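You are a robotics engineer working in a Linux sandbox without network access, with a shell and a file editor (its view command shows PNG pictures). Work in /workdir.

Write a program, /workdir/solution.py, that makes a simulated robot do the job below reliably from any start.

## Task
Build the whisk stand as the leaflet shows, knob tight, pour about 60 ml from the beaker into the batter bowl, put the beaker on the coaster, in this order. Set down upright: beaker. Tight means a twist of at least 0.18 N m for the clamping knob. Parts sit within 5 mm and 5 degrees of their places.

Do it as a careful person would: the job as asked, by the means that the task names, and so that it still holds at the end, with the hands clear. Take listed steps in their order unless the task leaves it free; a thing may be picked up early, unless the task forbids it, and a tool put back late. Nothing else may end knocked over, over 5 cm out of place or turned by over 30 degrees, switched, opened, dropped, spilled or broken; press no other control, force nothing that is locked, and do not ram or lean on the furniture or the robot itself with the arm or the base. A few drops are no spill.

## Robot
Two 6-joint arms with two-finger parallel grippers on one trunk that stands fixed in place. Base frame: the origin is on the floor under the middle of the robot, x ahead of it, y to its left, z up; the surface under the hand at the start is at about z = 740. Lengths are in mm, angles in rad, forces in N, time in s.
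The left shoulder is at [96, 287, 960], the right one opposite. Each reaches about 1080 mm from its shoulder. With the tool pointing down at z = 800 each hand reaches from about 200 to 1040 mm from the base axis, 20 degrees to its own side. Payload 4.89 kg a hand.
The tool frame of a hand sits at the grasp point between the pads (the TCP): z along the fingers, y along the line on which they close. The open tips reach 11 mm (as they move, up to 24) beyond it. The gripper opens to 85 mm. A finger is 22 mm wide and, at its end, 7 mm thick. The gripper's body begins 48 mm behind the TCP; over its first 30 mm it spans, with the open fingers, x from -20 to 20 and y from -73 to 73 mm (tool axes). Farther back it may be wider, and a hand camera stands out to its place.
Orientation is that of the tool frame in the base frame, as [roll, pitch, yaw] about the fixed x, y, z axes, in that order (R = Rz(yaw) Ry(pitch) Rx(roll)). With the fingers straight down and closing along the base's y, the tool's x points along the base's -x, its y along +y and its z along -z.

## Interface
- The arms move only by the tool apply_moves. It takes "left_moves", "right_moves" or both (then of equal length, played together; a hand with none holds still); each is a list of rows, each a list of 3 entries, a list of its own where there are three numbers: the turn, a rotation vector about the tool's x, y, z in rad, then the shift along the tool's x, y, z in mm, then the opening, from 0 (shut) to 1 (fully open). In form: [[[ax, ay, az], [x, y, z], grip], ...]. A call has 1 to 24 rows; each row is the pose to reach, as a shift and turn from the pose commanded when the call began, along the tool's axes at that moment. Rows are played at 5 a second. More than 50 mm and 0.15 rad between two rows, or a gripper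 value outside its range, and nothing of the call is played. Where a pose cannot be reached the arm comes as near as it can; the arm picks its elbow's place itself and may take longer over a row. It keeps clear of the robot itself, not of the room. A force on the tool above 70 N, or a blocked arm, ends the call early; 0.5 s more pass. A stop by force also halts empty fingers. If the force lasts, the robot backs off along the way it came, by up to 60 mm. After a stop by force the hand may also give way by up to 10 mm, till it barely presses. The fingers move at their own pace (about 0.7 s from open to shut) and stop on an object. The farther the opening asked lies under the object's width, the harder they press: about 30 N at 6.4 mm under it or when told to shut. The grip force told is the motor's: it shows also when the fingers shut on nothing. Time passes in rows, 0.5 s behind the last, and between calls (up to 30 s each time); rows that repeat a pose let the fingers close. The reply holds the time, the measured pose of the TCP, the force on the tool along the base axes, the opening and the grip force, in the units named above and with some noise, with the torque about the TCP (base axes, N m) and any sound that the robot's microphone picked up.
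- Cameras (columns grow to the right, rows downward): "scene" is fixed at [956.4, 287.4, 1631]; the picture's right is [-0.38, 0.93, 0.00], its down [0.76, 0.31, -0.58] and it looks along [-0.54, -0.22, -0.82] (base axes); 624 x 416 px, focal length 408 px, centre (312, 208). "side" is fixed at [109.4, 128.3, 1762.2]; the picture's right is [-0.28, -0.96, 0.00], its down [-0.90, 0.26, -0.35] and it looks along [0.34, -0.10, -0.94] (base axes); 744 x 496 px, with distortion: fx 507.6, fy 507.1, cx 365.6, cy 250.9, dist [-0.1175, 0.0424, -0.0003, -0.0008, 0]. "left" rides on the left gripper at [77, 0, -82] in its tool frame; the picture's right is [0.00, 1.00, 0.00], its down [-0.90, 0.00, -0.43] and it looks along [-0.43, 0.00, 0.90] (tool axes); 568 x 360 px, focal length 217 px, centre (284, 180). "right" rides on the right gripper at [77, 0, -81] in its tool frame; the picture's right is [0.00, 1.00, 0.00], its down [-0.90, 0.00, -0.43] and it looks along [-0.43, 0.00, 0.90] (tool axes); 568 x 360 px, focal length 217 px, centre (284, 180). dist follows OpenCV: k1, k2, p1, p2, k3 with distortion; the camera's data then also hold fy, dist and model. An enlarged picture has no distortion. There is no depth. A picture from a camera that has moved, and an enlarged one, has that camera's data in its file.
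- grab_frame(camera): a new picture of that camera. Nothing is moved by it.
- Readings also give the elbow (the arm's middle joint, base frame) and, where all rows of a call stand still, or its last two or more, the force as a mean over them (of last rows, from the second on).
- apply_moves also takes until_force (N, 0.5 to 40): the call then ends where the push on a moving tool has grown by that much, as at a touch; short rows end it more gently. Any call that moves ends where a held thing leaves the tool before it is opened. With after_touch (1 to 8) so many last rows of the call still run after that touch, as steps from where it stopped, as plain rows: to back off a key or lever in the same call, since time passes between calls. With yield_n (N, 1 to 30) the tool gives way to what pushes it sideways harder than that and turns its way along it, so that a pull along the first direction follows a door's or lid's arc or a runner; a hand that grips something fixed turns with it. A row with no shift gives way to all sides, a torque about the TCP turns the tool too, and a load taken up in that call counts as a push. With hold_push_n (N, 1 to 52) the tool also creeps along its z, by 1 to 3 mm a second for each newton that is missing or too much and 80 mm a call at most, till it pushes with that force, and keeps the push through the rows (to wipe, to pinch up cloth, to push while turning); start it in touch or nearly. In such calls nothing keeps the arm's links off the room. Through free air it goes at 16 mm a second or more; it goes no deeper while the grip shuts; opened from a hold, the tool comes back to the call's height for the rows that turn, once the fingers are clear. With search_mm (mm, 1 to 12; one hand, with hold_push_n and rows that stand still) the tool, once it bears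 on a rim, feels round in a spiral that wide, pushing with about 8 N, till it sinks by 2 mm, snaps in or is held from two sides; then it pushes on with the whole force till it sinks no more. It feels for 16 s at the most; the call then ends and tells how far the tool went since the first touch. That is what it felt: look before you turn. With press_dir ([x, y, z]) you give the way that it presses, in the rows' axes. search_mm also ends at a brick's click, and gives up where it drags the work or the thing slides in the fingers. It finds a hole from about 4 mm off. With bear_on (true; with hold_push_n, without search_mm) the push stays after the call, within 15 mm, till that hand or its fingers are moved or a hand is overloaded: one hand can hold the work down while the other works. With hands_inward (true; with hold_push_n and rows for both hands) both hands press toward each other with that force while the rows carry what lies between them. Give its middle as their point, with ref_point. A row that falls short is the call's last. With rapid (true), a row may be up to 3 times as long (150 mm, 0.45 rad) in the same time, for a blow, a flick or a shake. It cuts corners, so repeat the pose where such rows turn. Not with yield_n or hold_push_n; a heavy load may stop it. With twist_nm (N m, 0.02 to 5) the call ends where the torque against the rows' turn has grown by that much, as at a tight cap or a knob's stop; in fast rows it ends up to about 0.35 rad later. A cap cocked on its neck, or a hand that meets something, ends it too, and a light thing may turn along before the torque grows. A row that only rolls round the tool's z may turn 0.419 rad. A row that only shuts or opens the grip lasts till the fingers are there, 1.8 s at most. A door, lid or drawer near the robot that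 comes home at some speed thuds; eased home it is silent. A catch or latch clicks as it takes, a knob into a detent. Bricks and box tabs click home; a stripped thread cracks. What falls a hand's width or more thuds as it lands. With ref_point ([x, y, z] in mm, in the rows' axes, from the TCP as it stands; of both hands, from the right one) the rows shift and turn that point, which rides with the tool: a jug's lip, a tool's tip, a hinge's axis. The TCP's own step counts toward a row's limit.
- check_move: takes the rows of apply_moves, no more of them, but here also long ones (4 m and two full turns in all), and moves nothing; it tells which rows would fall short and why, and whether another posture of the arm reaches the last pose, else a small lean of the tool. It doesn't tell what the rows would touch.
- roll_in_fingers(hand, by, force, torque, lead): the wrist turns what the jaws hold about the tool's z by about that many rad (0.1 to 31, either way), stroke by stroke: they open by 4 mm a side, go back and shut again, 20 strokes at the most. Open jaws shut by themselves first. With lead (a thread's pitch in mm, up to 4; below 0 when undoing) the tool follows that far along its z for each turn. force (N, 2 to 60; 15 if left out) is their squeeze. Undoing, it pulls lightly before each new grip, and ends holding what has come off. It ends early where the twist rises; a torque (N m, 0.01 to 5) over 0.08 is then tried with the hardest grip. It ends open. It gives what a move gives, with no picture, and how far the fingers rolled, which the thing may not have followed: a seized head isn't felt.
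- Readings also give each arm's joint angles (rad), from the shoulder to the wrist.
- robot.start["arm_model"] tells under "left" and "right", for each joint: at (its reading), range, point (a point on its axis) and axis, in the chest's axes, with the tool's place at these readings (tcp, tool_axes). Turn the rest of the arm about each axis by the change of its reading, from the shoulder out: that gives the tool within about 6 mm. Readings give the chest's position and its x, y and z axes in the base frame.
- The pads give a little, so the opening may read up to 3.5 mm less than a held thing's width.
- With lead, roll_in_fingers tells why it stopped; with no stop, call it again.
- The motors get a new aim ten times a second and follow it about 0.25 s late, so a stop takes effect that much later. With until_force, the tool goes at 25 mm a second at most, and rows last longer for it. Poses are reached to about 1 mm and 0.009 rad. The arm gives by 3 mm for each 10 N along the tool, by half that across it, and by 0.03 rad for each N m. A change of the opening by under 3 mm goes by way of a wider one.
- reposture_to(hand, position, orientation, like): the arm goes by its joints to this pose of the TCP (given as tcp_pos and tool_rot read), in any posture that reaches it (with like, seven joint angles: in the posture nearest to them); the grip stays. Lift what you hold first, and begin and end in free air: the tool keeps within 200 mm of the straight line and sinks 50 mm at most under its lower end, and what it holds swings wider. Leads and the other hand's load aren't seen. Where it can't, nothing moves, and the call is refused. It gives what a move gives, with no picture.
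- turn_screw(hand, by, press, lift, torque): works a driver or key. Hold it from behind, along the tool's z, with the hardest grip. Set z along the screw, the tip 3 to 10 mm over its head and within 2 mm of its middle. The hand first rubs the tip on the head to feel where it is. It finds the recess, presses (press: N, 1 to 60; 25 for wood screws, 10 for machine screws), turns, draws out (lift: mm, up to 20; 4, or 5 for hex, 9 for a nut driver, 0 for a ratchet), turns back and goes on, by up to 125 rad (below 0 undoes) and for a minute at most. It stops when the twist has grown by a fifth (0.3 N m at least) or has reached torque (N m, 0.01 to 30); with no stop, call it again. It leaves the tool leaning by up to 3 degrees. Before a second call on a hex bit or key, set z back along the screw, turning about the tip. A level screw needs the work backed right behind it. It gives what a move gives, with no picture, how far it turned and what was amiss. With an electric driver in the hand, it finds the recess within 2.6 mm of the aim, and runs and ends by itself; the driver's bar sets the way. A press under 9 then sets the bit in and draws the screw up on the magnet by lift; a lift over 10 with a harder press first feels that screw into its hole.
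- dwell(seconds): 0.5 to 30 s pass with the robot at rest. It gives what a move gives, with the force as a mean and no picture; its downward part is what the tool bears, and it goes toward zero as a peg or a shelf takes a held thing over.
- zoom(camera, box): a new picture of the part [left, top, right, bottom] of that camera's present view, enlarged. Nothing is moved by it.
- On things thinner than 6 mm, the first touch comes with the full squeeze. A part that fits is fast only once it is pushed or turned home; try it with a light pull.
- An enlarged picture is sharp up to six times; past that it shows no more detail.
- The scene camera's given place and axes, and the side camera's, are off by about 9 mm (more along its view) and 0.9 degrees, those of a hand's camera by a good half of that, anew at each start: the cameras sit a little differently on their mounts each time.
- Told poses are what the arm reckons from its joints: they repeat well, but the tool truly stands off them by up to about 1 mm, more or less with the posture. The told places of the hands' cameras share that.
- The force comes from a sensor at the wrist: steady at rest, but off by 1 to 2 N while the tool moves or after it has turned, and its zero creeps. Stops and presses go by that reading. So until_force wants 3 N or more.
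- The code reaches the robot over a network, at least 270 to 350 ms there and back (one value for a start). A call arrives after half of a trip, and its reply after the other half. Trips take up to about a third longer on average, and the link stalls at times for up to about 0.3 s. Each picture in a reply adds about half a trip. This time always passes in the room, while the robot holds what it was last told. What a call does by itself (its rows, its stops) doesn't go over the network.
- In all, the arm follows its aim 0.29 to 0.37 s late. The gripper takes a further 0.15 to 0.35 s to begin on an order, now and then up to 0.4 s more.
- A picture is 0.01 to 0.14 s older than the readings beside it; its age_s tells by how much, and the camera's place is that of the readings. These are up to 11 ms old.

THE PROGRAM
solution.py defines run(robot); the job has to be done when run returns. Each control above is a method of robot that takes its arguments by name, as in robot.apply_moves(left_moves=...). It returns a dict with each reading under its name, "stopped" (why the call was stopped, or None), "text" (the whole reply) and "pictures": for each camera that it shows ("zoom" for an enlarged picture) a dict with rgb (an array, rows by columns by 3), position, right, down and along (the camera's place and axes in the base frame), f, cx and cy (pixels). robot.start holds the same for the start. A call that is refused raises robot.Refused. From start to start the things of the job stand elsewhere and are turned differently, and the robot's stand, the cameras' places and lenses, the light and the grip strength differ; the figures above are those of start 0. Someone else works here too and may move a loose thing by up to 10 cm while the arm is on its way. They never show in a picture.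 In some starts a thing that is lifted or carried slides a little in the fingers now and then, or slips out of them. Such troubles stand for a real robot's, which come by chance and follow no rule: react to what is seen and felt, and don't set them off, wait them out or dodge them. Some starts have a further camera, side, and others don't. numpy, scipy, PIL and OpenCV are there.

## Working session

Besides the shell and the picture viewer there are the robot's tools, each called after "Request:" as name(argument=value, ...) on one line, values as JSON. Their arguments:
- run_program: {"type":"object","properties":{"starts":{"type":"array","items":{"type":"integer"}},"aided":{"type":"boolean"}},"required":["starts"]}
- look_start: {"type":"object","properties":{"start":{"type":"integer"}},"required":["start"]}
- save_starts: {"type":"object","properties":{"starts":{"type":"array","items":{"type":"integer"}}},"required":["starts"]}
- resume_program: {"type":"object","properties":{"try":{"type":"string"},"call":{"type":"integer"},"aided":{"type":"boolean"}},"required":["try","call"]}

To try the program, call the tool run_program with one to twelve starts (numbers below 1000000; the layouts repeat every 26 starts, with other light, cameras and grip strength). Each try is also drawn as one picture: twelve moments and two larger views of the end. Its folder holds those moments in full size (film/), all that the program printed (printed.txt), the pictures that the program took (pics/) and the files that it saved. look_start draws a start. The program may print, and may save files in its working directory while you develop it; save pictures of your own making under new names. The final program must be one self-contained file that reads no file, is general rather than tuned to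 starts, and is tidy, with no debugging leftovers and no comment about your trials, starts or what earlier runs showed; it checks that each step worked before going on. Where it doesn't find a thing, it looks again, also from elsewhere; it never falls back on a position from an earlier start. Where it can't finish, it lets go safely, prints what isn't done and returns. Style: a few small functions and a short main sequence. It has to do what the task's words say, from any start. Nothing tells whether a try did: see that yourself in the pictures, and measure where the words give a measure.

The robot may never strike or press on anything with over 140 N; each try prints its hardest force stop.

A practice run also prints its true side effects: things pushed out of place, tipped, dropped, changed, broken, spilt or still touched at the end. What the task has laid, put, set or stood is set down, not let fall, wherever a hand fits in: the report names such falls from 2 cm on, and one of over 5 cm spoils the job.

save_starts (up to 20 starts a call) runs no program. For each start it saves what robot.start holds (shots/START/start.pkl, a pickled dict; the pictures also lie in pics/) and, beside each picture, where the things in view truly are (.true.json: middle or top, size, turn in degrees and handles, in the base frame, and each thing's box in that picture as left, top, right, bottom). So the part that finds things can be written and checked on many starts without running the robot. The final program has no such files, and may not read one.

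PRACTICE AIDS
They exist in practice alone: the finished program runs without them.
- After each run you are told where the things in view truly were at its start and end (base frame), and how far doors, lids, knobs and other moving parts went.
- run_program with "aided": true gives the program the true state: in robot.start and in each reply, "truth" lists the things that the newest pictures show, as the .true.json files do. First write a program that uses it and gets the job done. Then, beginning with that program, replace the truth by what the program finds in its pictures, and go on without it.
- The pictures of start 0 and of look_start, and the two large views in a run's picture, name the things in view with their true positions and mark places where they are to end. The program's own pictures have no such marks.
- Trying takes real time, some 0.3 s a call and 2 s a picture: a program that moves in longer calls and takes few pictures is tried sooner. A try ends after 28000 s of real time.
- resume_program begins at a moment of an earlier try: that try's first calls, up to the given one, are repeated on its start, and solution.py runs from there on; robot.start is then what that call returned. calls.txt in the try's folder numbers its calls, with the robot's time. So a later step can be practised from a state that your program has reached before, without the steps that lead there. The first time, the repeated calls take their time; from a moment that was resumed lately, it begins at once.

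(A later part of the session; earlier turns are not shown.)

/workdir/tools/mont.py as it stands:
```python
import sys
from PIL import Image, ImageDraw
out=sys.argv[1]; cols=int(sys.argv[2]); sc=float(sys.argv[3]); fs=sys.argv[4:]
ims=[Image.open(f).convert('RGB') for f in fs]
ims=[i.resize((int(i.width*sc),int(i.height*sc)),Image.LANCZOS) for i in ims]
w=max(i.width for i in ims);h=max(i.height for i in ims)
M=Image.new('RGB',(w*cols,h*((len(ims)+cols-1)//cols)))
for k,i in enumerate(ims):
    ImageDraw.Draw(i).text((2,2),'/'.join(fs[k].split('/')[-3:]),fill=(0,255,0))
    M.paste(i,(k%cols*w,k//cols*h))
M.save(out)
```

View /workdir/tmp/a.png

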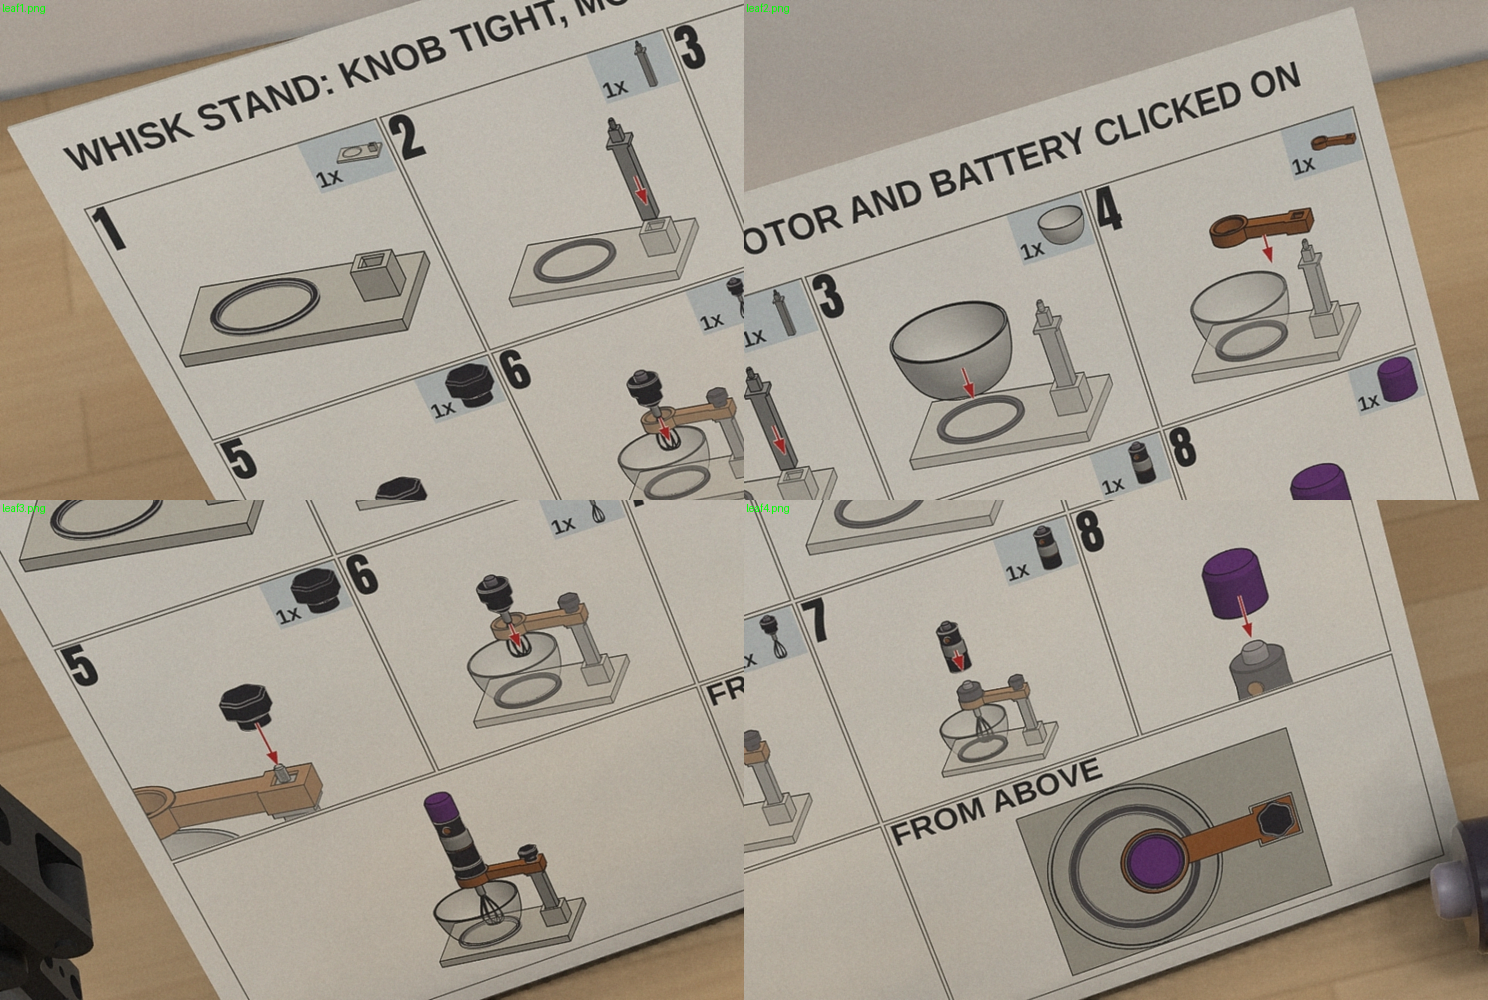

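View /workdir/tmp/b.png

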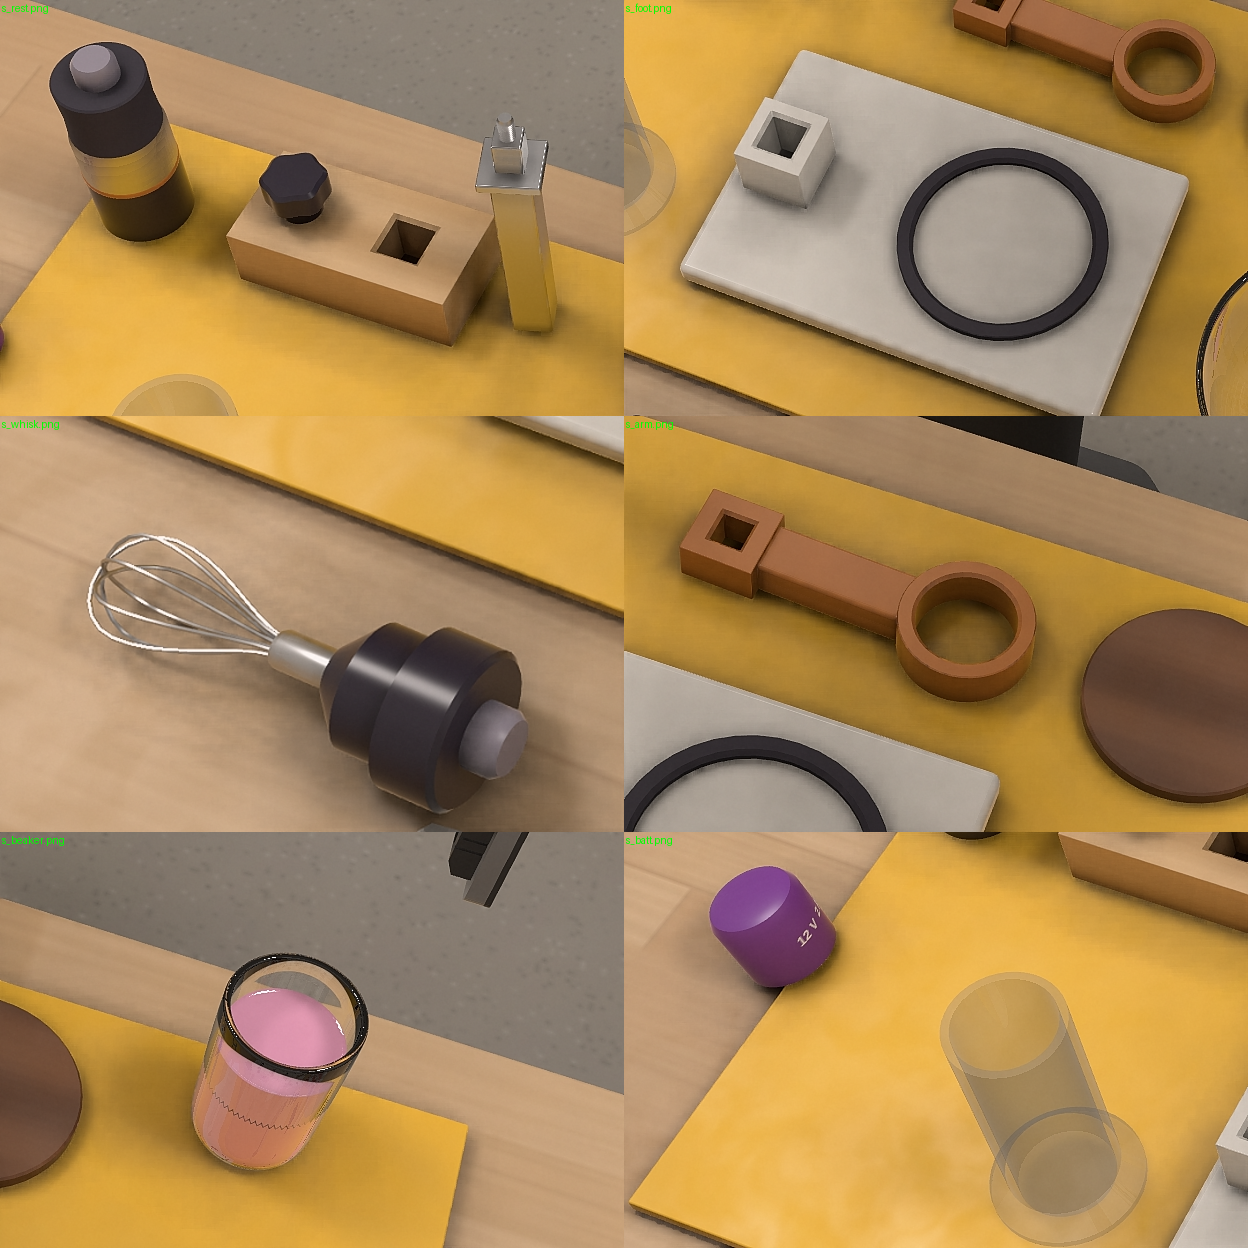

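View /workdir/tmp/c.png

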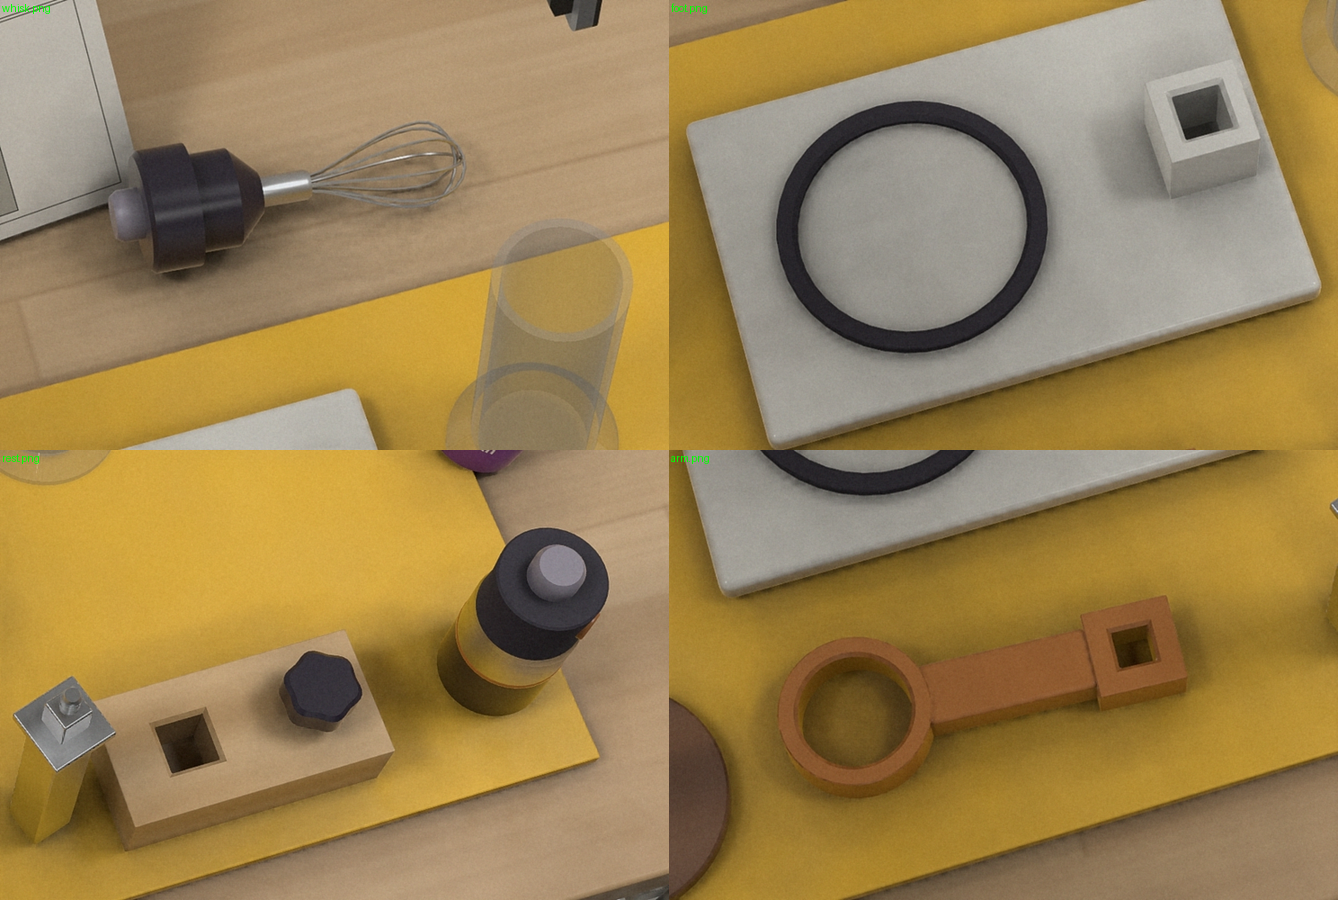

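```bash
cd /workdir; cat > tools/tr.py <<'EOF'
import json,glob,pickle,sys,collections
def truth(s):
    T={}
    for f in sorted(glob.glob(f'/workdir/shots/{s}/pics/*.true.json')):
        for t in json.load(open(f))['things']: T[t['name']]=t
    return T
if __name__=='__main__':
  A=collections.defaultdict(list)
  for s in range(20):
    for n,t in truth(s).items(): A[n].append((s,t))
  for n in A:
    print(n)
    for s,t in A[n]: print('  ',s,[int(x) for x in t.get('centre',[])],[int(x) for x in t.get('size',[])],t.get('yaw'),t.get('tilt'),[int(x) for x in t.get('foot_top_z',[])])
EOF
python3 tools/tr.py
```

```text
whisk stand foot
   0 [558, 61, 774] [235, 150, 52] -89.0 0 [748, 801]
   1 [533, -29, 774] [235, 150, 52] -86.0 0 [748, 800]
   2 [463, 57, 774] [235, 150, 52] -89.0 0 [748, 800]
   3 [541, -33, 774] [235, 150, 52] -102.0 0 [748, 800]
   4 [623, 115, 774] [235, 150, 52] 171.0 0 [748, 800]
   5 [711, 17, 774] [235, 150, 52] -90.0 0 [748, 800]
   6 [510, -54, 774] [235, 150, 52] -91.0 0 [748, 800]
   7 [567, 17, 774] [235, 150, 52] -91.0 0 [748, 800]
   8 [511, -83, 774] [235, 150, 52] -90.0 0 [748, 800]
   9 [565, 57, 774] [235, 150, 52] -88.0 0 [748, 800]
   10 [494, 26, 774] [235, 150, 52] 88.0 0 [748, 800]
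   11 [461, 17, 775] [235, 150, 52] -90.0 0 [748, 801]
   12 [611, 18, 774] [235, 150, 52] -90.0 0 [748, 800]
   13 [490, 33, 774] [235, 150, 52] 75.0 0 [748, 800]
   14 [511, 117, 775] [235, 150, 52] -90.0 0 [748, 801]
   15 [557, -53, 774] [235, 150, 52] -87.0 0 [748, 800]
   16 [561, 117, 774] [235, 150, 52] -90.0 0 [748, 800]
   17 [625, -38, 774] [235, 150, 52] -89.0 0 [748, 800]
   18 [611, -33, 774] [235, 150, 52] -90.0 0 [748, 800]
   19 [518, -96, 774] [235, 150, 52] -93.0 0 [748, 800]
steel column
   0 [406, -58, 823] [30, 30, 150] 108.0 0 [748, 898]
   1 [391, -118, 823] [30, 30, 150] -115.0 0 [748, 898]
   2 [405, -302, 823] [30, 30, 150] 23.0 0 [748, 898]
   3 [612, -325, 823] [30, 30, 150] 89.0 0 [748, 898]
   4 [530, -129, 823] [30, 30, 150] 73.0 0 [748, 898]
   5 [566, -340, 823] [30, 30, 150] 116.0 0 [748, 898]
   6 [523, -518, 753] [30, 30, 150] 77.0 87 [735, 772]
   7 [657, -261, 823] [30, 30, 150] 176.0 0 [748, 898]
   8 [314, -237, 823] [30, 30, 150] -125.0 0 [748, 898]
   9 [799, -53, 753] [30, 30, 150] -92.0 87 [735, 772]
   10 [450, -134, 823] [30, 30, 150] 162.0 0 [748, 898]
   11 [411, -161, 823] [30, 30, 150] -70.0 0 [748, 898]
   12 [380, -51, 815] [30, 30, 150] 21.0 0 [740, 890]
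   13 [485, -448, 753] [30, 30, 150] -179.0 87 [735, 772]
   14 [408, -336, 753] [30, 30, 150] -91.0 87 [735, 772]
   15 [342, -91, 815] [30, 30, 150] 0.0 0 [740, 890]
   16 [520, -281, 815] [30, 30, 150] 76.0 2 [740, 891]
   17 [376, -185, 815] [30, 30, 150] -11.0 0 [740, 890]
   18 [528, -429, 815] [30, 30, 150] -99.0 0 [740, 890]
   19 [725, -244, 753] [30, 30, 150] -85.0 87 [735, 772]
batter bowl
   0 [590, 293, 787] [148, 148, 76] -114.0 0 [749, 824]
   1 [548, 210, 786] [148, 148, 76] -128.0 0 [748, 824]
   2 [476, 314, 786] [148, 148, 76] -89.0 0 [748, 824]
   3 [528, 196, 786] [148, 148, 76] -90.0 0 [748, 824]
   4 [626, 368, 786] [148, 148, 76] -5.0 0 [748, 824]
   5 [731, 253, 786] [148, 148, 76] -90.0 0 [748, 824]
   6 [537, 202, 786] [148, 148, 76] -91.0 0 [748, 824]
   7 [607, 262, 786] [148, 148, 76] -76.0 0 [748, 824]
   8 [531, 175, 786] [148, 148, 76] -90.0 0 [748, 824]
   9 [578, 315, 786] [148, 148, 76] -88.0 0 [748, 824]
   10 [539, 251, 786] [148, 148, 76] -91.0 0 [748, 824]
   11 [471, 237, 787] [148, 148, 76] 101.0 0 [749, 825]
   12 [612, 227, 786] [148, 148, 76] 5.0 0 [748, 824]
   13 [482, 259, 786] [148, 148, 76] -91.0 0 [748, 824]
   14 [531, 375, 787] [148, 148, 76] -90.0 0 [749, 825]
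   15 [558, 165, 786] [148, 148, 76] 11.0 0 [748, 824]
   16 [581, 375, 786] [148, 148, 76] -90.0 0 [748, 824]
   17 [605, 205, 786] [148, 148, 76] -167.0 0 [748, 824]
   18 [631, 225, 786] [148, 148, 76] -90.0 0 [748, 824]
   19 [549, 161, 786] [148, 148, 76] -93.0 0 [748, 824]
holder arm
   0 [418, 92, 758] [154, 58, 20] -92.0 0 [748, 769]
   1 [305, -81, 757] [154, 58, 20] 106.0 9 [738, 776]
   2 [293, 8, 758] [154, 58, 20] -84.0 0 [748, 768]
   3 [365, -51, 758] [154, 58, 20] -90.0 0 [748, 768]
   4 [436, 125, 758] [154, 58, 20] 94.0 0 [748, 768]
   5 [566, 30, 758] [154, 58, 20] -90.0 0 [748, 768]
   6 [353, -45, 758] [154, 58, 20] -59.0 0 [748, 768]
   7 [424, 53, 758] [154, 58, 20] -70.0 0 [748, 768]
   8 [349, -114, 758] [154, 58, 20] 107.0 0 [748, 768]
   9 [416, 67, 758] [154, 58, 20] -92.0 0 [748, 768]
   10 [370, 8, 758] [154, 58, 20] -91.0 0 [748, 768]
   11 [274, 56, 759] [154, 58, 20] 116.0 0 [748, 769]
   12 [476, -20, 758] [154, 58, 20] 95.0 0 [748, 768]
   13 [311, 18, 758] [154, 58, 20] -91.0 0 [748, 768]
   14 [329, 75, 758] [154, 58, 20] -115.0 0 [748, 769]
   15 [411, -47, 758] [154, 58, 20] -87.0 0 [748, 768]
   16 [408, 149, 758] [154, 58, 20] 90.0 0 [748, 768]
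   17 [461, -33, 758] [154, 58, 20] 86.0 0 [748, 768]
   18 [466, -20, 758] [154, 58, 20] -90.0 0 [748, 768]
   19 [367, -113, 758] [154, 58, 20] -68.0 0 [748, 768]
geared whisk
   0 [734, -56, 763] [52, 52, 156] 178.0 86 [731, 795]
   1 [613, -222, 768] [52, 52, 156] 24.0 83 [723, 814]
   2 [303, -171, 815] [52, 52, 156] 25.0 95 [778, 853]
   3 [572, -376, 819] [52, 52, 156] -77.0 25 [733, 905]
   4 [753, -76, 766] [52, 52, 156] -104.0 90 [733, 799]
   5 [841, -352, 765] [52, 52, 156] 8.0 88 [734, 796]
   6 [492, -231, 832] [52, 52, 156] -106.0 3 [753, 912]
   7 [519, -467, 763] [52, 52, 156] 19.0 86 [726, 799]
   8 [700, -194, 764] [52, 52, 156] -88.0 88 [730, 797]
   9 [479, -51, 771] [52, 52, 156] -155.0 85 [731, 810]
   10 [841, -427, 763] [52, 52, 156] -142.0 86 [721, 805]
   11 [651, -153, 763] [52, 52, 156] 72.0 86 [721, 805]
   12 [1023, -171, 763] [52, 52, 156] 84.0 86 [721, 805]
   13 [254, -47, 776] [52, 52, 156] 93.0 71 [722, 831]
   14 [534, -104, 771] [52, 52, 156] -133.0 86 [735, 807]
   15 [619, -439, 766] [52, 52, 156] 53.0 90 [735, 797]
   16 [513, -233, 823] [52, 52, 156] 47.0 15 [739, 907]
   17 [587, -173, 780] [52, 52, 156] 18.0 77 [727, 832]
   18 [705, -295, 770] [52, 52, 156] 173.0 85 [731, 810]
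   19 [610, -366, 766] [52, 52, 156] -127.0 90 [729, 803]
clamping knob
   0 [412, -182, 797] [33, 29, 25] -89.0 0 [784, 809]
   1 [375, -242, 797] [33, 29, 25] -122.0 0 [784, 809]
   2 [318, -187, 797] [33, 29, 25] -89.0 0 [784, 809]
   3 [362, -304, 796] [33, 29, 25] -90.0 0 [784, 809]
   4 [467, -138, 796] [33, 29, 25] -90.0 0 [784, 809]
   5 [561, -223, 797] [33, 29, 25] -90.0 0 [784, 809]
   6 [365, -277, 796] [33, 29, 25] 119.0 0 [784, 809]
   7 [415, -222, 797] [33, 29, 25] -91.0 0 [784, 809]
   8 [361, -323, 797] [33, 29, 25] -90.0 0 [784, 809]
   9 [422, -188, 797] [33, 29, 25] -88.0 0 [784, 809]
   10 [376, -234, 796] [33, 29, 25] -83.0 0 [784, 809]
   11 [299, -220, 797] [33, 29, 25] -23.0 0 [784, 809]
   12 [461, -223, 797] [33, 29, 25] -90.0 0 [784, 809]
   13 [300, -235, 796] [33, 29, 25] -91.0 0 [784, 809]
   14 [376, -110, 797] [33, 29, 25] -5.0 0 [784, 809]
   15 [418, -300, 796] [33, 29, 25] -87.0 0 [784, 809]
   16 [411, -123, 797] [33, 29, 25] -90.0 0 [784, 809]
   17 [466, -255, 797] [33, 29, 25] 177.0 0 [784, 809]
   18 [457, -282, 797] [33, 29, 25] -28.0 0 [784, 809]
   19 [374, -336, 796] [33, 29, 25] 8.0 0 [784, 809]
blender motor
   0 [418, -277, 804] [49, 49, 112] -54.0 0 [748, 860]
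   1 [563, -379, 804] [49, 49, 112] -55.0 0 [748, 860]
   2 [430, -230, 804] [49, 49, 112] -137.0 0 [748, 860]
   3 [626, -400, 804] [49, 49, 112] 81.0 0 [748, 860]
   4 [369, -57, 796] [49, 49, 112] 180.0 0 [740, 852]
   5 [657, -255, 804] [49, 49, 112] 88.0 0 [748, 860]
   6 [383, -492, 765] [49, 49, 112] -176.0 90 [731, 798]
   7 [624, -425, 764] [49, 49, 112] -6.0 90 [730, 799]
   8 [443, -442, 804] [49, 49, 112] -148.0 0 [748, 860]
   9 [433, -395, 765] [49, 49, 112] 21.0 90 [737, 792]
   10 [497, -329, 804] [49, 49, 112] 134.0 0 [748, 860]
   11 [232, -149, 796] [49, 49, 112] 163.0 0 [740, 852]
   12 [659, -393, 796] [49, 49, 112] 54.0 0 [740, 852]
   13 [558, -344, 804] [49, 49, 112] 124.0 0 [748, 860]
   14 [447, -176, 804] [49, 49, 112] -59.0 0 [748, 860]
   15 [403, -404, 804] [49, 49, 112] 125.0 0 [748, 860]
   16 [753, -29, 765] [49, 49, 112] -79.0 90 [734, 795]
   17 [704, -360, 804] [49, 49, 112] -75.0 0 [748, 860]
   18 [559, -266, 804] [49, 49, 112] -113.0 0 [748, 860]
   19 [424, -537, 764] [49, 49, 112] 176.0 90 [735, 793]
battery pack
   0 [534, -321, 767] [47, 47, 43] -155.0 14 [738, 795]
   1 [385, -372, 770] [47, 47, 43] 28.0 0 [748, 791]
   2 [584, -114, 770] [47, 47, 43] 17.0 0 [748, 791]
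   3 [393, -420, 769] [47, 47, 43] 103.0 0 [748, 791]
   4 [625, -280, 766] [47, 47, 43] 155.0 13 [738, 795]
   5 [674, -346, 769] [47, 47, 43] 31.0 0 [748, 791]
   6 [272, -331, 761] [47, 47, 43] -111.0 0 [740, 783]
   7 [694, -178, 768] [47, 47, 43] -180.0 18 [740, 796]
   8 [648, -400, 766] [47, 47, 43] 70.0 13 [738, 794]
   9 [804, -96, 761] [47, 47, 43] -177.0 0 [740, 783]
   10 [284, -136, 761] [47, 47, 43] 45.0 0 [740, 783]
   11 [378, -318, 770] [47, 47, 43] 57.0 0 [748, 791]
   12 [566, -245, 770] [47, 47, 43] 7.0 0 [748, 791]
   13 [374, -341, 769] [47, 47, 43] -152.0 0 [748, 791]
   14 [647, -201, 766] [47, 47, 43] 167.0 14 [739, 794]
   15 [803, -223, 761] [47, 47, 43] -32.0 0 [740, 783]
   16 [506, -91, 770] [47, 47, 43] -9.0 0 [748, 791]
   17 [771, -156, 766] [47, 47, 43] 88.0 11 [740, 791]
   18 [681, -405, 770] [47, 47, 43] 138.0 28 [735, 804]
   19 [594, -422, 769] [47, 47, 43] 37.0 0 [748, 791]
beaker
   0 [386, 346, 791] [55, 54, 85] 73.0 0 [749, 834]
   1 [318, 271, 791] [55, 54, 85] -137.0 0 [749, 834]
   2 [350, 307, 791] [55, 54, 85] 81.0 0 [748, 834]
   3 [354, 304, 791] [55, 54, 85] 117.0 0 [748, 833]
   4 [448, 456, 791] [55, 54, 85] 2.0 0 [748, 833]
   5 [526, 324, 791] [55, 54, 85] -79.0 0 [748, 834]
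   6 [361, 227, 791] [55, 54, 85] 76.0 0 [748, 833]
   7 [429, 342, 791] [55, 54, 85] -62.0 0 [749, 834]
   8 [365, 287, 791] [55, 54, 85] 97.0 0 [749, 834]
   9 [442, 327, 791] [55, 54, 85] 86.0 0 [748, 834]
   10 [287, 61, 783] [55, 54, 85] 95.0 0 [740, 825]
   11 [337, 357, 792] [55, 54, 85] 15.0 0 [749, 834]
   12 [528, 354, 791] [55, 54, 85] 20.0 0 [749, 834]
   13 [306, 330, 791] [55, 54, 85] 87.0 0 [748, 833]
   14 [357, 448, 792] [55, 54, 85] 150.0 0 [749, 834]
   15 [425, 293, 791] [55, 54, 85] -27.0 0 [748, 833]
   16 [412, 457, 791] [55, 54, 85] 46.0 0 [749, 834]
   17 [441, 273, 791] [55, 54, 85] 10.0 0 [748, 834]
   18 [424, 319, 791] [55, 54, 85] 142.0 0 [749, 834]
   19 [404, 244, 791] [55, 54, 85] -94.0 0 [748, 833]
coaster
   0 [415, 237, 753] [90, 90, 8] -89.0 0 [749, 757]
   1 [323, 134, 752] [90, 90, 8] 46.0 0 [748, 757]
   2 [298, 209, 752] [90, 90, 8] -90.0 0 [748, 756]
   3 [309, 184, 752] [90, 90, 8] -13.0 0 [748, 756]
   4 [440, 353, 752] [90, 90, 8] 166.0 0 [748, 756]
   5 [537, 194, 752] [90, 90, 8] -163.0 0 [748, 756]
   6 [337, 120, 752] [90, 90, 8] -153.0 0 [748, 756]
   7 [428, 196, 752] [90, 90, 8] -91.0 0 [748, 757]
   8 [341, 49, 752] [90, 90, 8] 3.0 0 [748, 756]
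   9 [420, 230, 752] [90, 90, 8] -88.0 0 [748, 756]
   10 [308, 160, 751] [90, 90, 8] 148.0 9 [737, 764]
   11 [271, 208, 753] [90, 90, 8] 4.0 0 [749, 757]
   12 [471, 195, 753] [90, 90, 8] -90.0 0 [748, 757]
   13 [301, 177, 752] [90, 90, 8] 3.0 0 [748, 756]
   14 [338, 248, 753] [90, 90, 8] 132.0 0 [749, 757]
   15 [409, 118, 752] [90, 90, 8] -87.0 0 [748, 756]
   16 [389, 320, 752] [90, 90, 8] 100.0 0 [748, 757]
   17 [418, 138, 752] [90, 90, 8] -136.0 10 [737, 767]
   18 [453, 188, 753] [90, 90, 8] -163.0 0 [748, 757]
   19 [367, 125, 752] [90, 90, 8] -118.0 0 [748, 756]
whisk holder
   0 [595, -121, 813] [72, 72, 130] -89.0 0 [748, 878]
   1 [546, -215, 813] [72, 72, 130] -90.0 0 [748, 878]
   2 [502, -125, 813] [72, 72, 130] -89.0 0 [748, 878]
   3 [547, -244, 813] [72, 72, 130] -90.0 0 [748, 878]
   4 [652, -79, 813] [72, 72, 130] -90.0 0 [748, 878]
   5 [746, -165, 813] [72, 72, 130] -90.0 0 [748, 878]
   6 [540, -238, 813] [72, 72, 130] -91.0 0 [748, 878]
   7 [600, -166, 813] [72, 72, 130] -91.0 0 [748, 878]
   8 [546, -265, 813] [72, 72, 130] -90.0 0 [748, 878]
   9 [605, -125, 813] [72, 72, 130] -88.0 0 [748, 878]
   10 [547, -189, 813] [72, 72, 130] -91.0 0 [748, 878]
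   11 [496, -165, 813] [72, 72, 130] -90.0 0 [748, 878]
   12 [646, -165, 813] [72, 72, 130] -90.0 0 [748, 878]
   13 [487, -181, 813] [72, 72, 130] -91.0 0 [748, 878]
   14 [546, -65, 813] [72, 72, 130] -90.0 0 [748, 878]
   15 [600, -234, 813] [72, 72, 130] -87.0 0 [748, 878]
   16 [596, -65, 813] [72, 72, 130] -90.0 0 [748, 878]
   17 [664, -220, 813] [72, 72, 130] -89.0 0 [748, 878]
   18 [646, -215, 813] [72, 72, 130] -90.0 0 [748, 878]
   19 [544, -279, 813] [72, 72, 130] -93.0 0 [748, 878]
column rest
   0 [411, -149, 766] [120, 60, 36] -89.0 0 [748, 784]
   1 [361, -240, 766] [120, 60, 36] -90.0 0 [748, 784]
   2 [318, -155, 766] [120, 60, 36] -89.0 0 [748, 784]
   3 [362, -271, 766] [120, 60, 36] -90.0 0 [748, 784]
   4 [467, -105, 766] [120, 60, 36] -90.0 0 [748, 784]
   5 [561, -190, 766] [120, 60, 36] -90.0 0 [748, 784]
   6 [355, -258, 766] [120, 60, 36] -91.0 0 [748, 784]
   7 [415, -189, 766] [120, 60, 36] -91.0 0 [748, 784]
   8 [361, -290, 766] [120, 60, 36] -90.0 0 [748, 784]
   9 [421, -155, 766] [120, 60, 36] -88.0 0 [748, 784]
   10 [362, -212, 766] [120, 60, 36] -91.0 0 [748, 784]
   11 [311, -190, 766] [120, 60, 36] -90.0 0 [748, 784]
   12 [461, -190, 766] [120, 60, 36] -90.0 0 [748, 784]
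   13 [301, -202, 766] [120, 60, 36] -91.0 0 [748, 784]
   14 [361, -90, 766] [120, 60, 36] -90.0 0 [748, 784]
   15 [416, -267, 766] [120, 60, 36] -87.0 0 [748, 784]
   16 [411, -90, 766] [120, 60, 36] -90.0 0 [748, 784]
   17 [479, -248, 766] [120, 60, 36] -89.0 0 [748, 784]
   18 [461, -240, 766] [120, 60, 36] -90.0 0 [748, 784]
   19 [358, -296, 766] [120, 60, 36] -93.0 0 [748, 784]
tea towel
   0 [685, 547, 761] [] None None []
   8 [635, 397, 761] [] None None []
   11 [585, 497, 761] [] None None []
   12 [735, 497, 761] [] None None []
   13 [586, 497, 762] [] None None []
   14 [635, 597, 761] [] None None []
   15 [686, 447, 762] [] None None []
   16 [685, 597, 761] [] None None []
   19 [635, 397, 762] [] None None []
yellow backdrop board
   0 [518, 63, 744] [740, 320, 8] -89.0 0 [740, 749]
   2 [423, 58, 744] [740, 320, 8] -89.0 0 [740, 749]
   4 [576, 105, 744] [740, 320, 8] -90.0 0 [740, 748]
   5 [671, 20, 744] [740, 320, 8] -90.0 0 [740, 748]
   8 [471, -80, 744] [740, 320, 8] -90.0 0 [740, 749]
   10 [475, -3, 744] [740, 320, 8] -91.0 0 [740, 748]
   11 [421, 20, 745] [740, 320, 8] -90.0 0 [740, 749]
   12 [571, 20, 744] [740, 320, 8] -90.0 0 [740, 749]
   13 [416, 6, 744] [740, 320, 8] -91.0 0 [740, 748]
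   14 [471, 120, 745] [740, 320, 8] -90.0 0 [740, 749]
   16 [521, 120, 744] [740, 320, 8] -90.0 0 [740, 749]
   17 [585, -36, 744] [740, 320, 8] -89.0 0 [740, 748]
   18 [571, -30, 744] [740, 320, 8] -90.0 0 [740, 749]
   19 [478, -91, 744] [740, 320, 8] -93.0 0 [740, 748]
whisk stand leaflet
   1 [785, 151, 873] [420, 193, 265] -93.0 0 [740, 1005]
   2 [726, 183, 873] [420, 193, 265] -94.0 0 [740, 1005]
   8 [779, 100, 873] [420, 193, 265] -91.0 0 [740, 1005]
   9 [820, 251, 873] [420, 193, 265] -87.0 0 [740, 1005]
   10 [775, 190, 873] [420, 193, 265] -87.0 0 [740, 1005]
   11 [711, 189, 873] [420, 193, 265] -91.0 0 [740, 1005]
   14 [776, 250, 873] [420, 193, 265] -82.0 0 [740, 1005]
   15 [830, 123, 873] [420, 193, 265] -95.0 0 [740, 1005]
   19 [779, 88, 873] [420, 193, 265] -87.0 0 [740, 1005]
```

```bash
cd /workdir; python3 - <<'EOF'
import pickle,numpy as np
for s in range(20):
    d=pickle.load(open(f'shots/{s}/start.pkl','rb'))
    P=d['pictures']
    print(s,d['left_tcp_pos'],d['right_tcp_pos'],d['chest position'],list(P), np.round(P['scene']['position']),P['scene']['f'],P['left']['f'],P['right']['f'], P['scene']['rgb'].shape, np.round(P['side']['position']) if 'side' in P else None)
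EOF
python3 tools/mont.py tmp/a.png 3 1 shots/{1,2,3,4,5,6,7,8,9}/pics/000_scene.png
```

```text
0 [526.6, 406.6, 1120.3] [545.5, -127.6, 1133.3] [-0.1, -0.2, 960.1] ['scene', 'right', 'left', 'side'] [ 956.  287. 1631.] 407.7 217.1 217.1 (416, 624, 3) [ 109.  128. 1762.]
1 [572.4, 228.2, 1167.6] [503.0, -247.7, 1160.4] [0.0, 0.1, 960.1] ['scene', 'right', 'left', 'side'] [ 132.  724. 1435.] 470.3 217.1 217.1 (416, 624, 3) [ 260.  -15. 1892.]
2 [473.3, 299.5, 1129.5] [472.0, -52.5, 1127.4] [-0.1, -0.1, 960.0] ['scene', 'right', 'left', 'side'] [ 854.  190. 1650.] 514.0 217.1 217.1 (416, 624, 3) [ 115.  119. 1795.]
3 [490.1, 272.5, 1164.2] [549.9, -277.9, 1164.8] [-0.0, 0.2, 959.9] ['scene', 'right', 'left', 'side'] [ 114. -729. 1533.] 559.7 217.1 217.1 (416, 624, 3) [ 213.  -68. 1867.]
4 [553.5, 483.5, 1192.1] [473.8, 22.8, 1167.4] [-0.0, 0.0, 959.9] ['scene', 'right', 'left', 'side'] [1074. -716. 1768.] 526.4 217.1 217.1 (416, 624, 3) [ 214.  314. 1830.]
5 [514.5, 223.1, 1169.3] [539.9, -150.2, 1114.9] [0.1, -0.1, 960.0] ['scene', 'right', 'left', 'side'] [ 995. -657. 1570.] 359.2 217.1 217.1 (416, 624, 3) [ 364. -217. 1880.]
6 [494.8, 264.1, 1186.0] [548.2, -287.2, 1159.6] [-0.0, -0.1, 960.1] ['scene', 'right', 'left', 'side'] [ 150.  628. 1441.] 571.5 217.1 217.1 (416, 624, 3) [  94.   73. 1840.]
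7 [521.3, 323.6, 1192.5] [535.0, -169.0, 1167.6] [0.1, 0.1, 959.9] ['scene', 'right', 'left', 'side'] [  895. -1027.  1778.] 506.6 217.1 217.1 (416, 624, 3) [  74.  -27. 1859.]
8 [565.4, 279.0, 1160.9] [564.1, -286.8, 1110.5] [0.1, 0.1, 960.0] ['scene', 'right', 'left', 'side'] [ 925.  421. 1571.] 422.3 217.1 217.1 (416, 624, 3) [  98.   74. 2182.]
9 [549.6, 308.4, 1135.9] [467.6, -79.9, 1193.9] [0.1, 0.1, 960.1] ['scene', 'right', 'left', 'side'] [  17.  969. 1612.] 571.5 217.1 217.1 (416, 624, 3) [ 671.    4. 1902.]
10 [528.7, 184.7, 1199.2] [537.5, -157.2, 1105.9] [0.1, 0.1, 959.9] ['scene', 'right', 'left', 'side'] [ -136. -1494.  1956.] 571.5 217.1 217.1 (416, 624, 3) [  37. -231. 2318.]
11 [491.0, 358.2, 1158.5] [472.5, -41.7, 1100.0] [-0.0, -0.1, 960.1] ['scene', 'right', 'left', 'side'] [  76.  686. 1495.] 571.5 217.1 217.1 (416, 624, 3) [ 181.  147. 1830.]
12 [614.0, 339.9, 1148.5] [545.6, -127.4, 1156.4] [0.1, 0.0, 960.0] ['scene', 'right', 'left', 'side'] [ 186. -651. 1542.] 571.5 217.1 217.1 (416, 624, 3) [ 625. -130. 1933.]
13 [481.6, 402.8, 1181.0] [470.9, -58.4, 1152.5] [-0.1, 0.0, 960.0] ['scene', 'right', 'left', 'side'] [   6. -847. 1426.] 455.8 217.1 217.1 (416, 624, 3) [ -12.   39. 2234.]
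14 [515.5, 465.1, 1096.2] [474.1, -18.3, 1141.6] [-0.1, 0.3, 960.2] ['scene', 'right', 'left', 'side'] [ 842. -261. 1693.] 395.1 217.1 217.1 (416, 624, 3) [ 222.  123. 1847.]
15 [604.7, 235.9, 1118.0] [486.0, -279.7, 1202.5] [-0.0, -0.0, 960.0] ['scene', 'right', 'left', 'side'] [ 117.  358. 1732.] 449.9 217.1 217.1 (416, 624, 3) [ 772.  -42. 1891.]
16 [503.9, 548.5, 1161.1] [471.8, -51.3, 1145.4] [-0.0, -0.0, 959.9] ['scene', 'right', 'left', 'side'] [   7.  696. 1485.] 571.5 217.1 217.1 (416, 624, 3) [ 154.  269. 2165.]
17 [514.3, 222.8, 1145.6] [509.8, -233.7, 1117.1] [-0.0, -0.0, 959.9] ['scene', 'right', 'left', 'side'] [ 950. -535. 1578.] 412.9 217.1 217.1 (416, 624, 3) [ 323.   44. 1855.]
18 [513.3, 224.8, 1173.6] [531.3, -177.2, 1164.8] [0.1, -0.0, 960.0] ['scene', 'right', 'left', 'side'] [ 824. -513. 1687.] 366.4 217.1 217.1 (416, 624, 3) [ 182. -192. 1838.]
19 [525.6, 194.8, 1108.0] [479.3, -290.9, 1121.3] [0.0, 0.0, 960.1] ['scene', 'right', 'left', 'side'] [ -378. -1749.  2187.] 571.5 217.1 217.1 (416, 624, 3) [  24.   27. 2135.]
```

View /workdir/tmp/a.png

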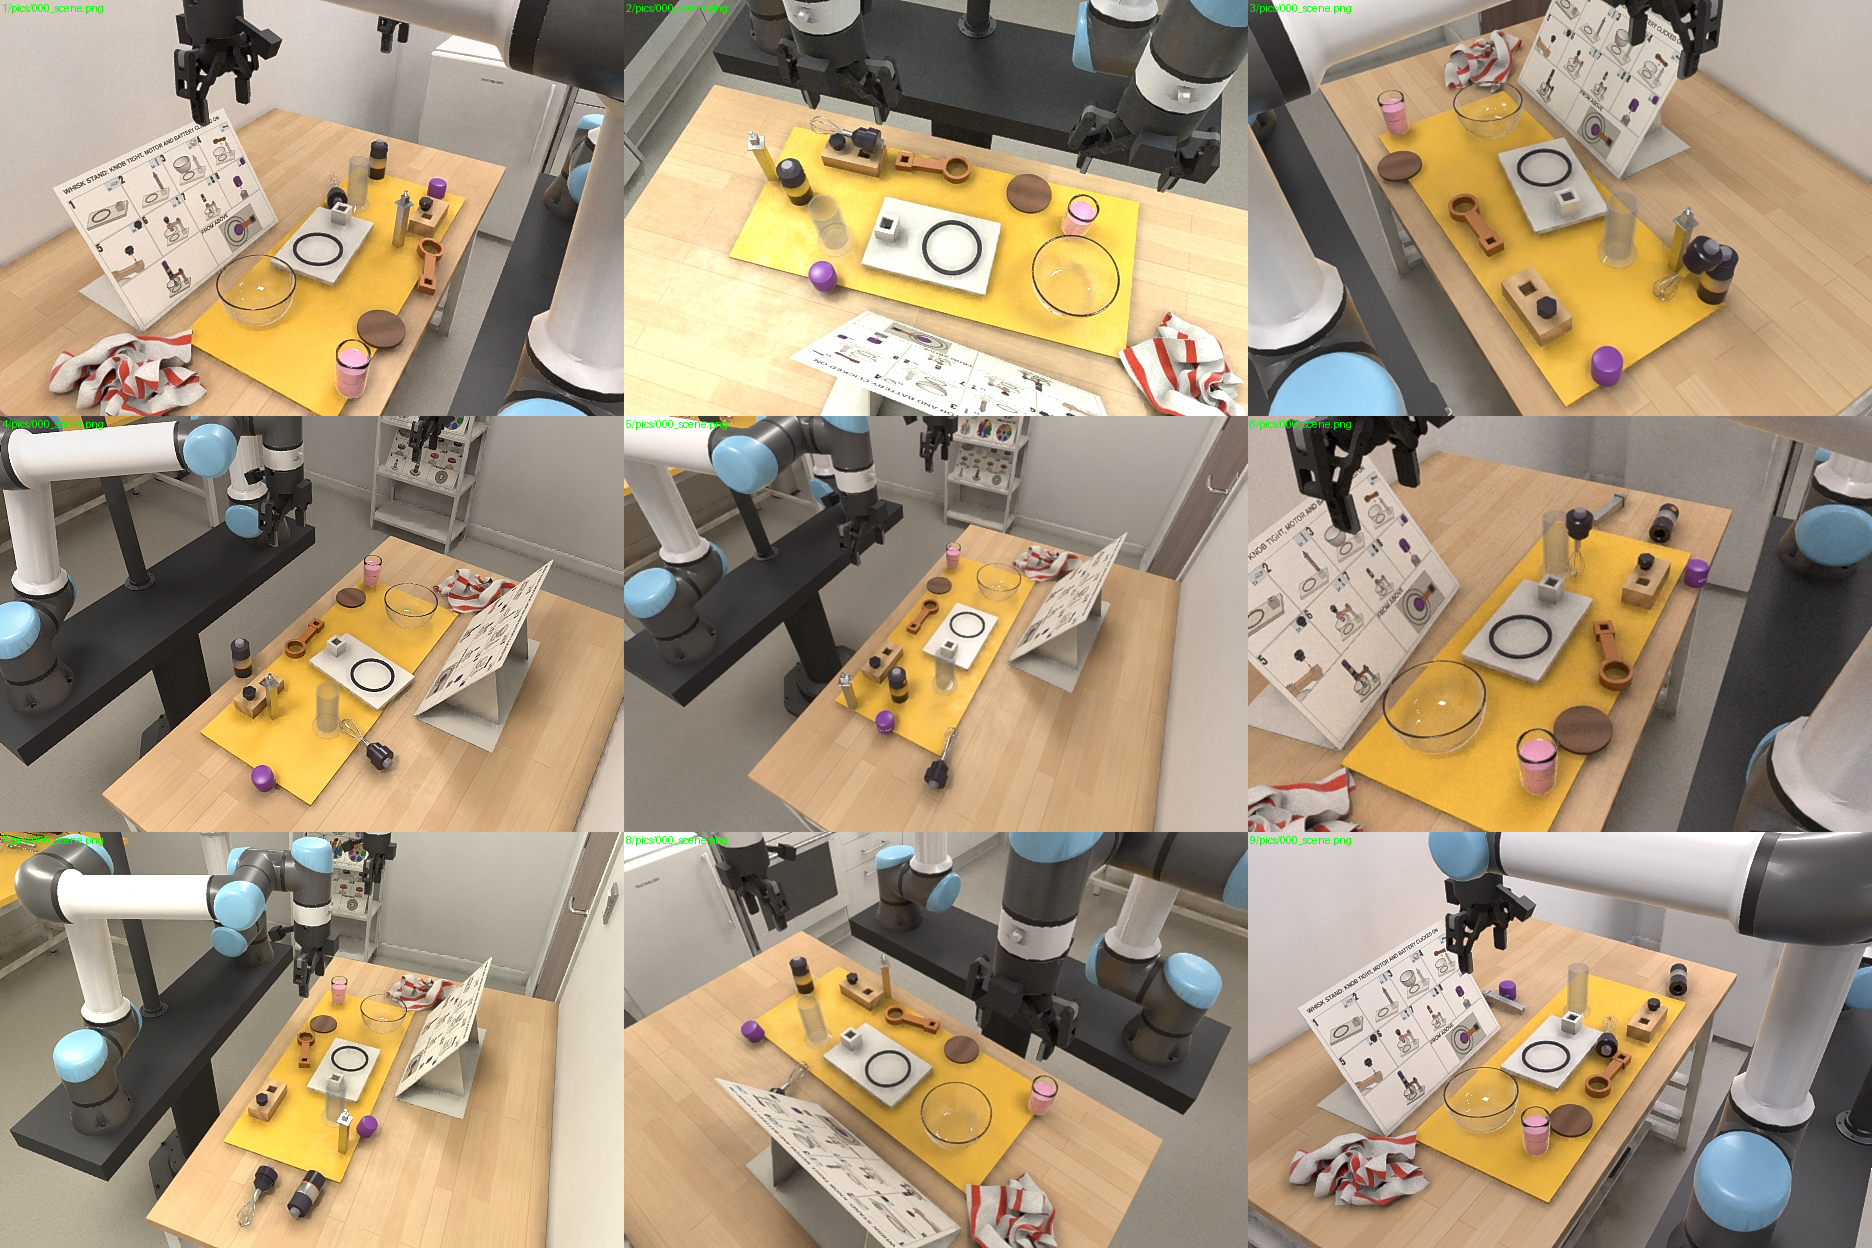

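```bash
cd /workdir; python3 tools/mont.py tmp/a.png 3 0.85 shots/{10,11,12,13,14,15,16,17,18,19}/pics/000_side.png;  python3 tools/mont.py tmp/b.png 3 1 shots/{2,3,6,9,12,13,16,17,18}/pics/000_right.png; python3 -c "
import cv2,scipy,numpy;print(cv2.__version__,scipy.__version__,numpy.__version__)
import pkgutil;print([m.name for m in pkgutil.iter_modules() if 'site-packages' in str(m.module_finder)])"; which gcc cc g++ clang
```

```text
4.12.0 1.16.1 2.3.5
['OpenGL', 'PIL', 'absl', 'etils', 'fsspec', 'glfw', 'importlib_resources', 'mujoco', 'numpy', 'scipy', 'typing_extensions', 'zipp']which: no gcc in (/usr/local/sbin:/usr/local/bin:/usr/sbin:/usr/bin:/sbin:/bin)
which: no cc in (/usr/local/sbin:/usr/local/bin:/usr/sbin:/usr/bin:/sbin:/bin)
which: no g++ in (/usr/local/sbin:/usr/local/bin:/usr/sbin:/usr/bin:/sbin:/bin)
which: no clang in (/usr/local/sbin:/usr/local/bin:/usr/sbin:/usr/bin:/sbin:/bin)
```

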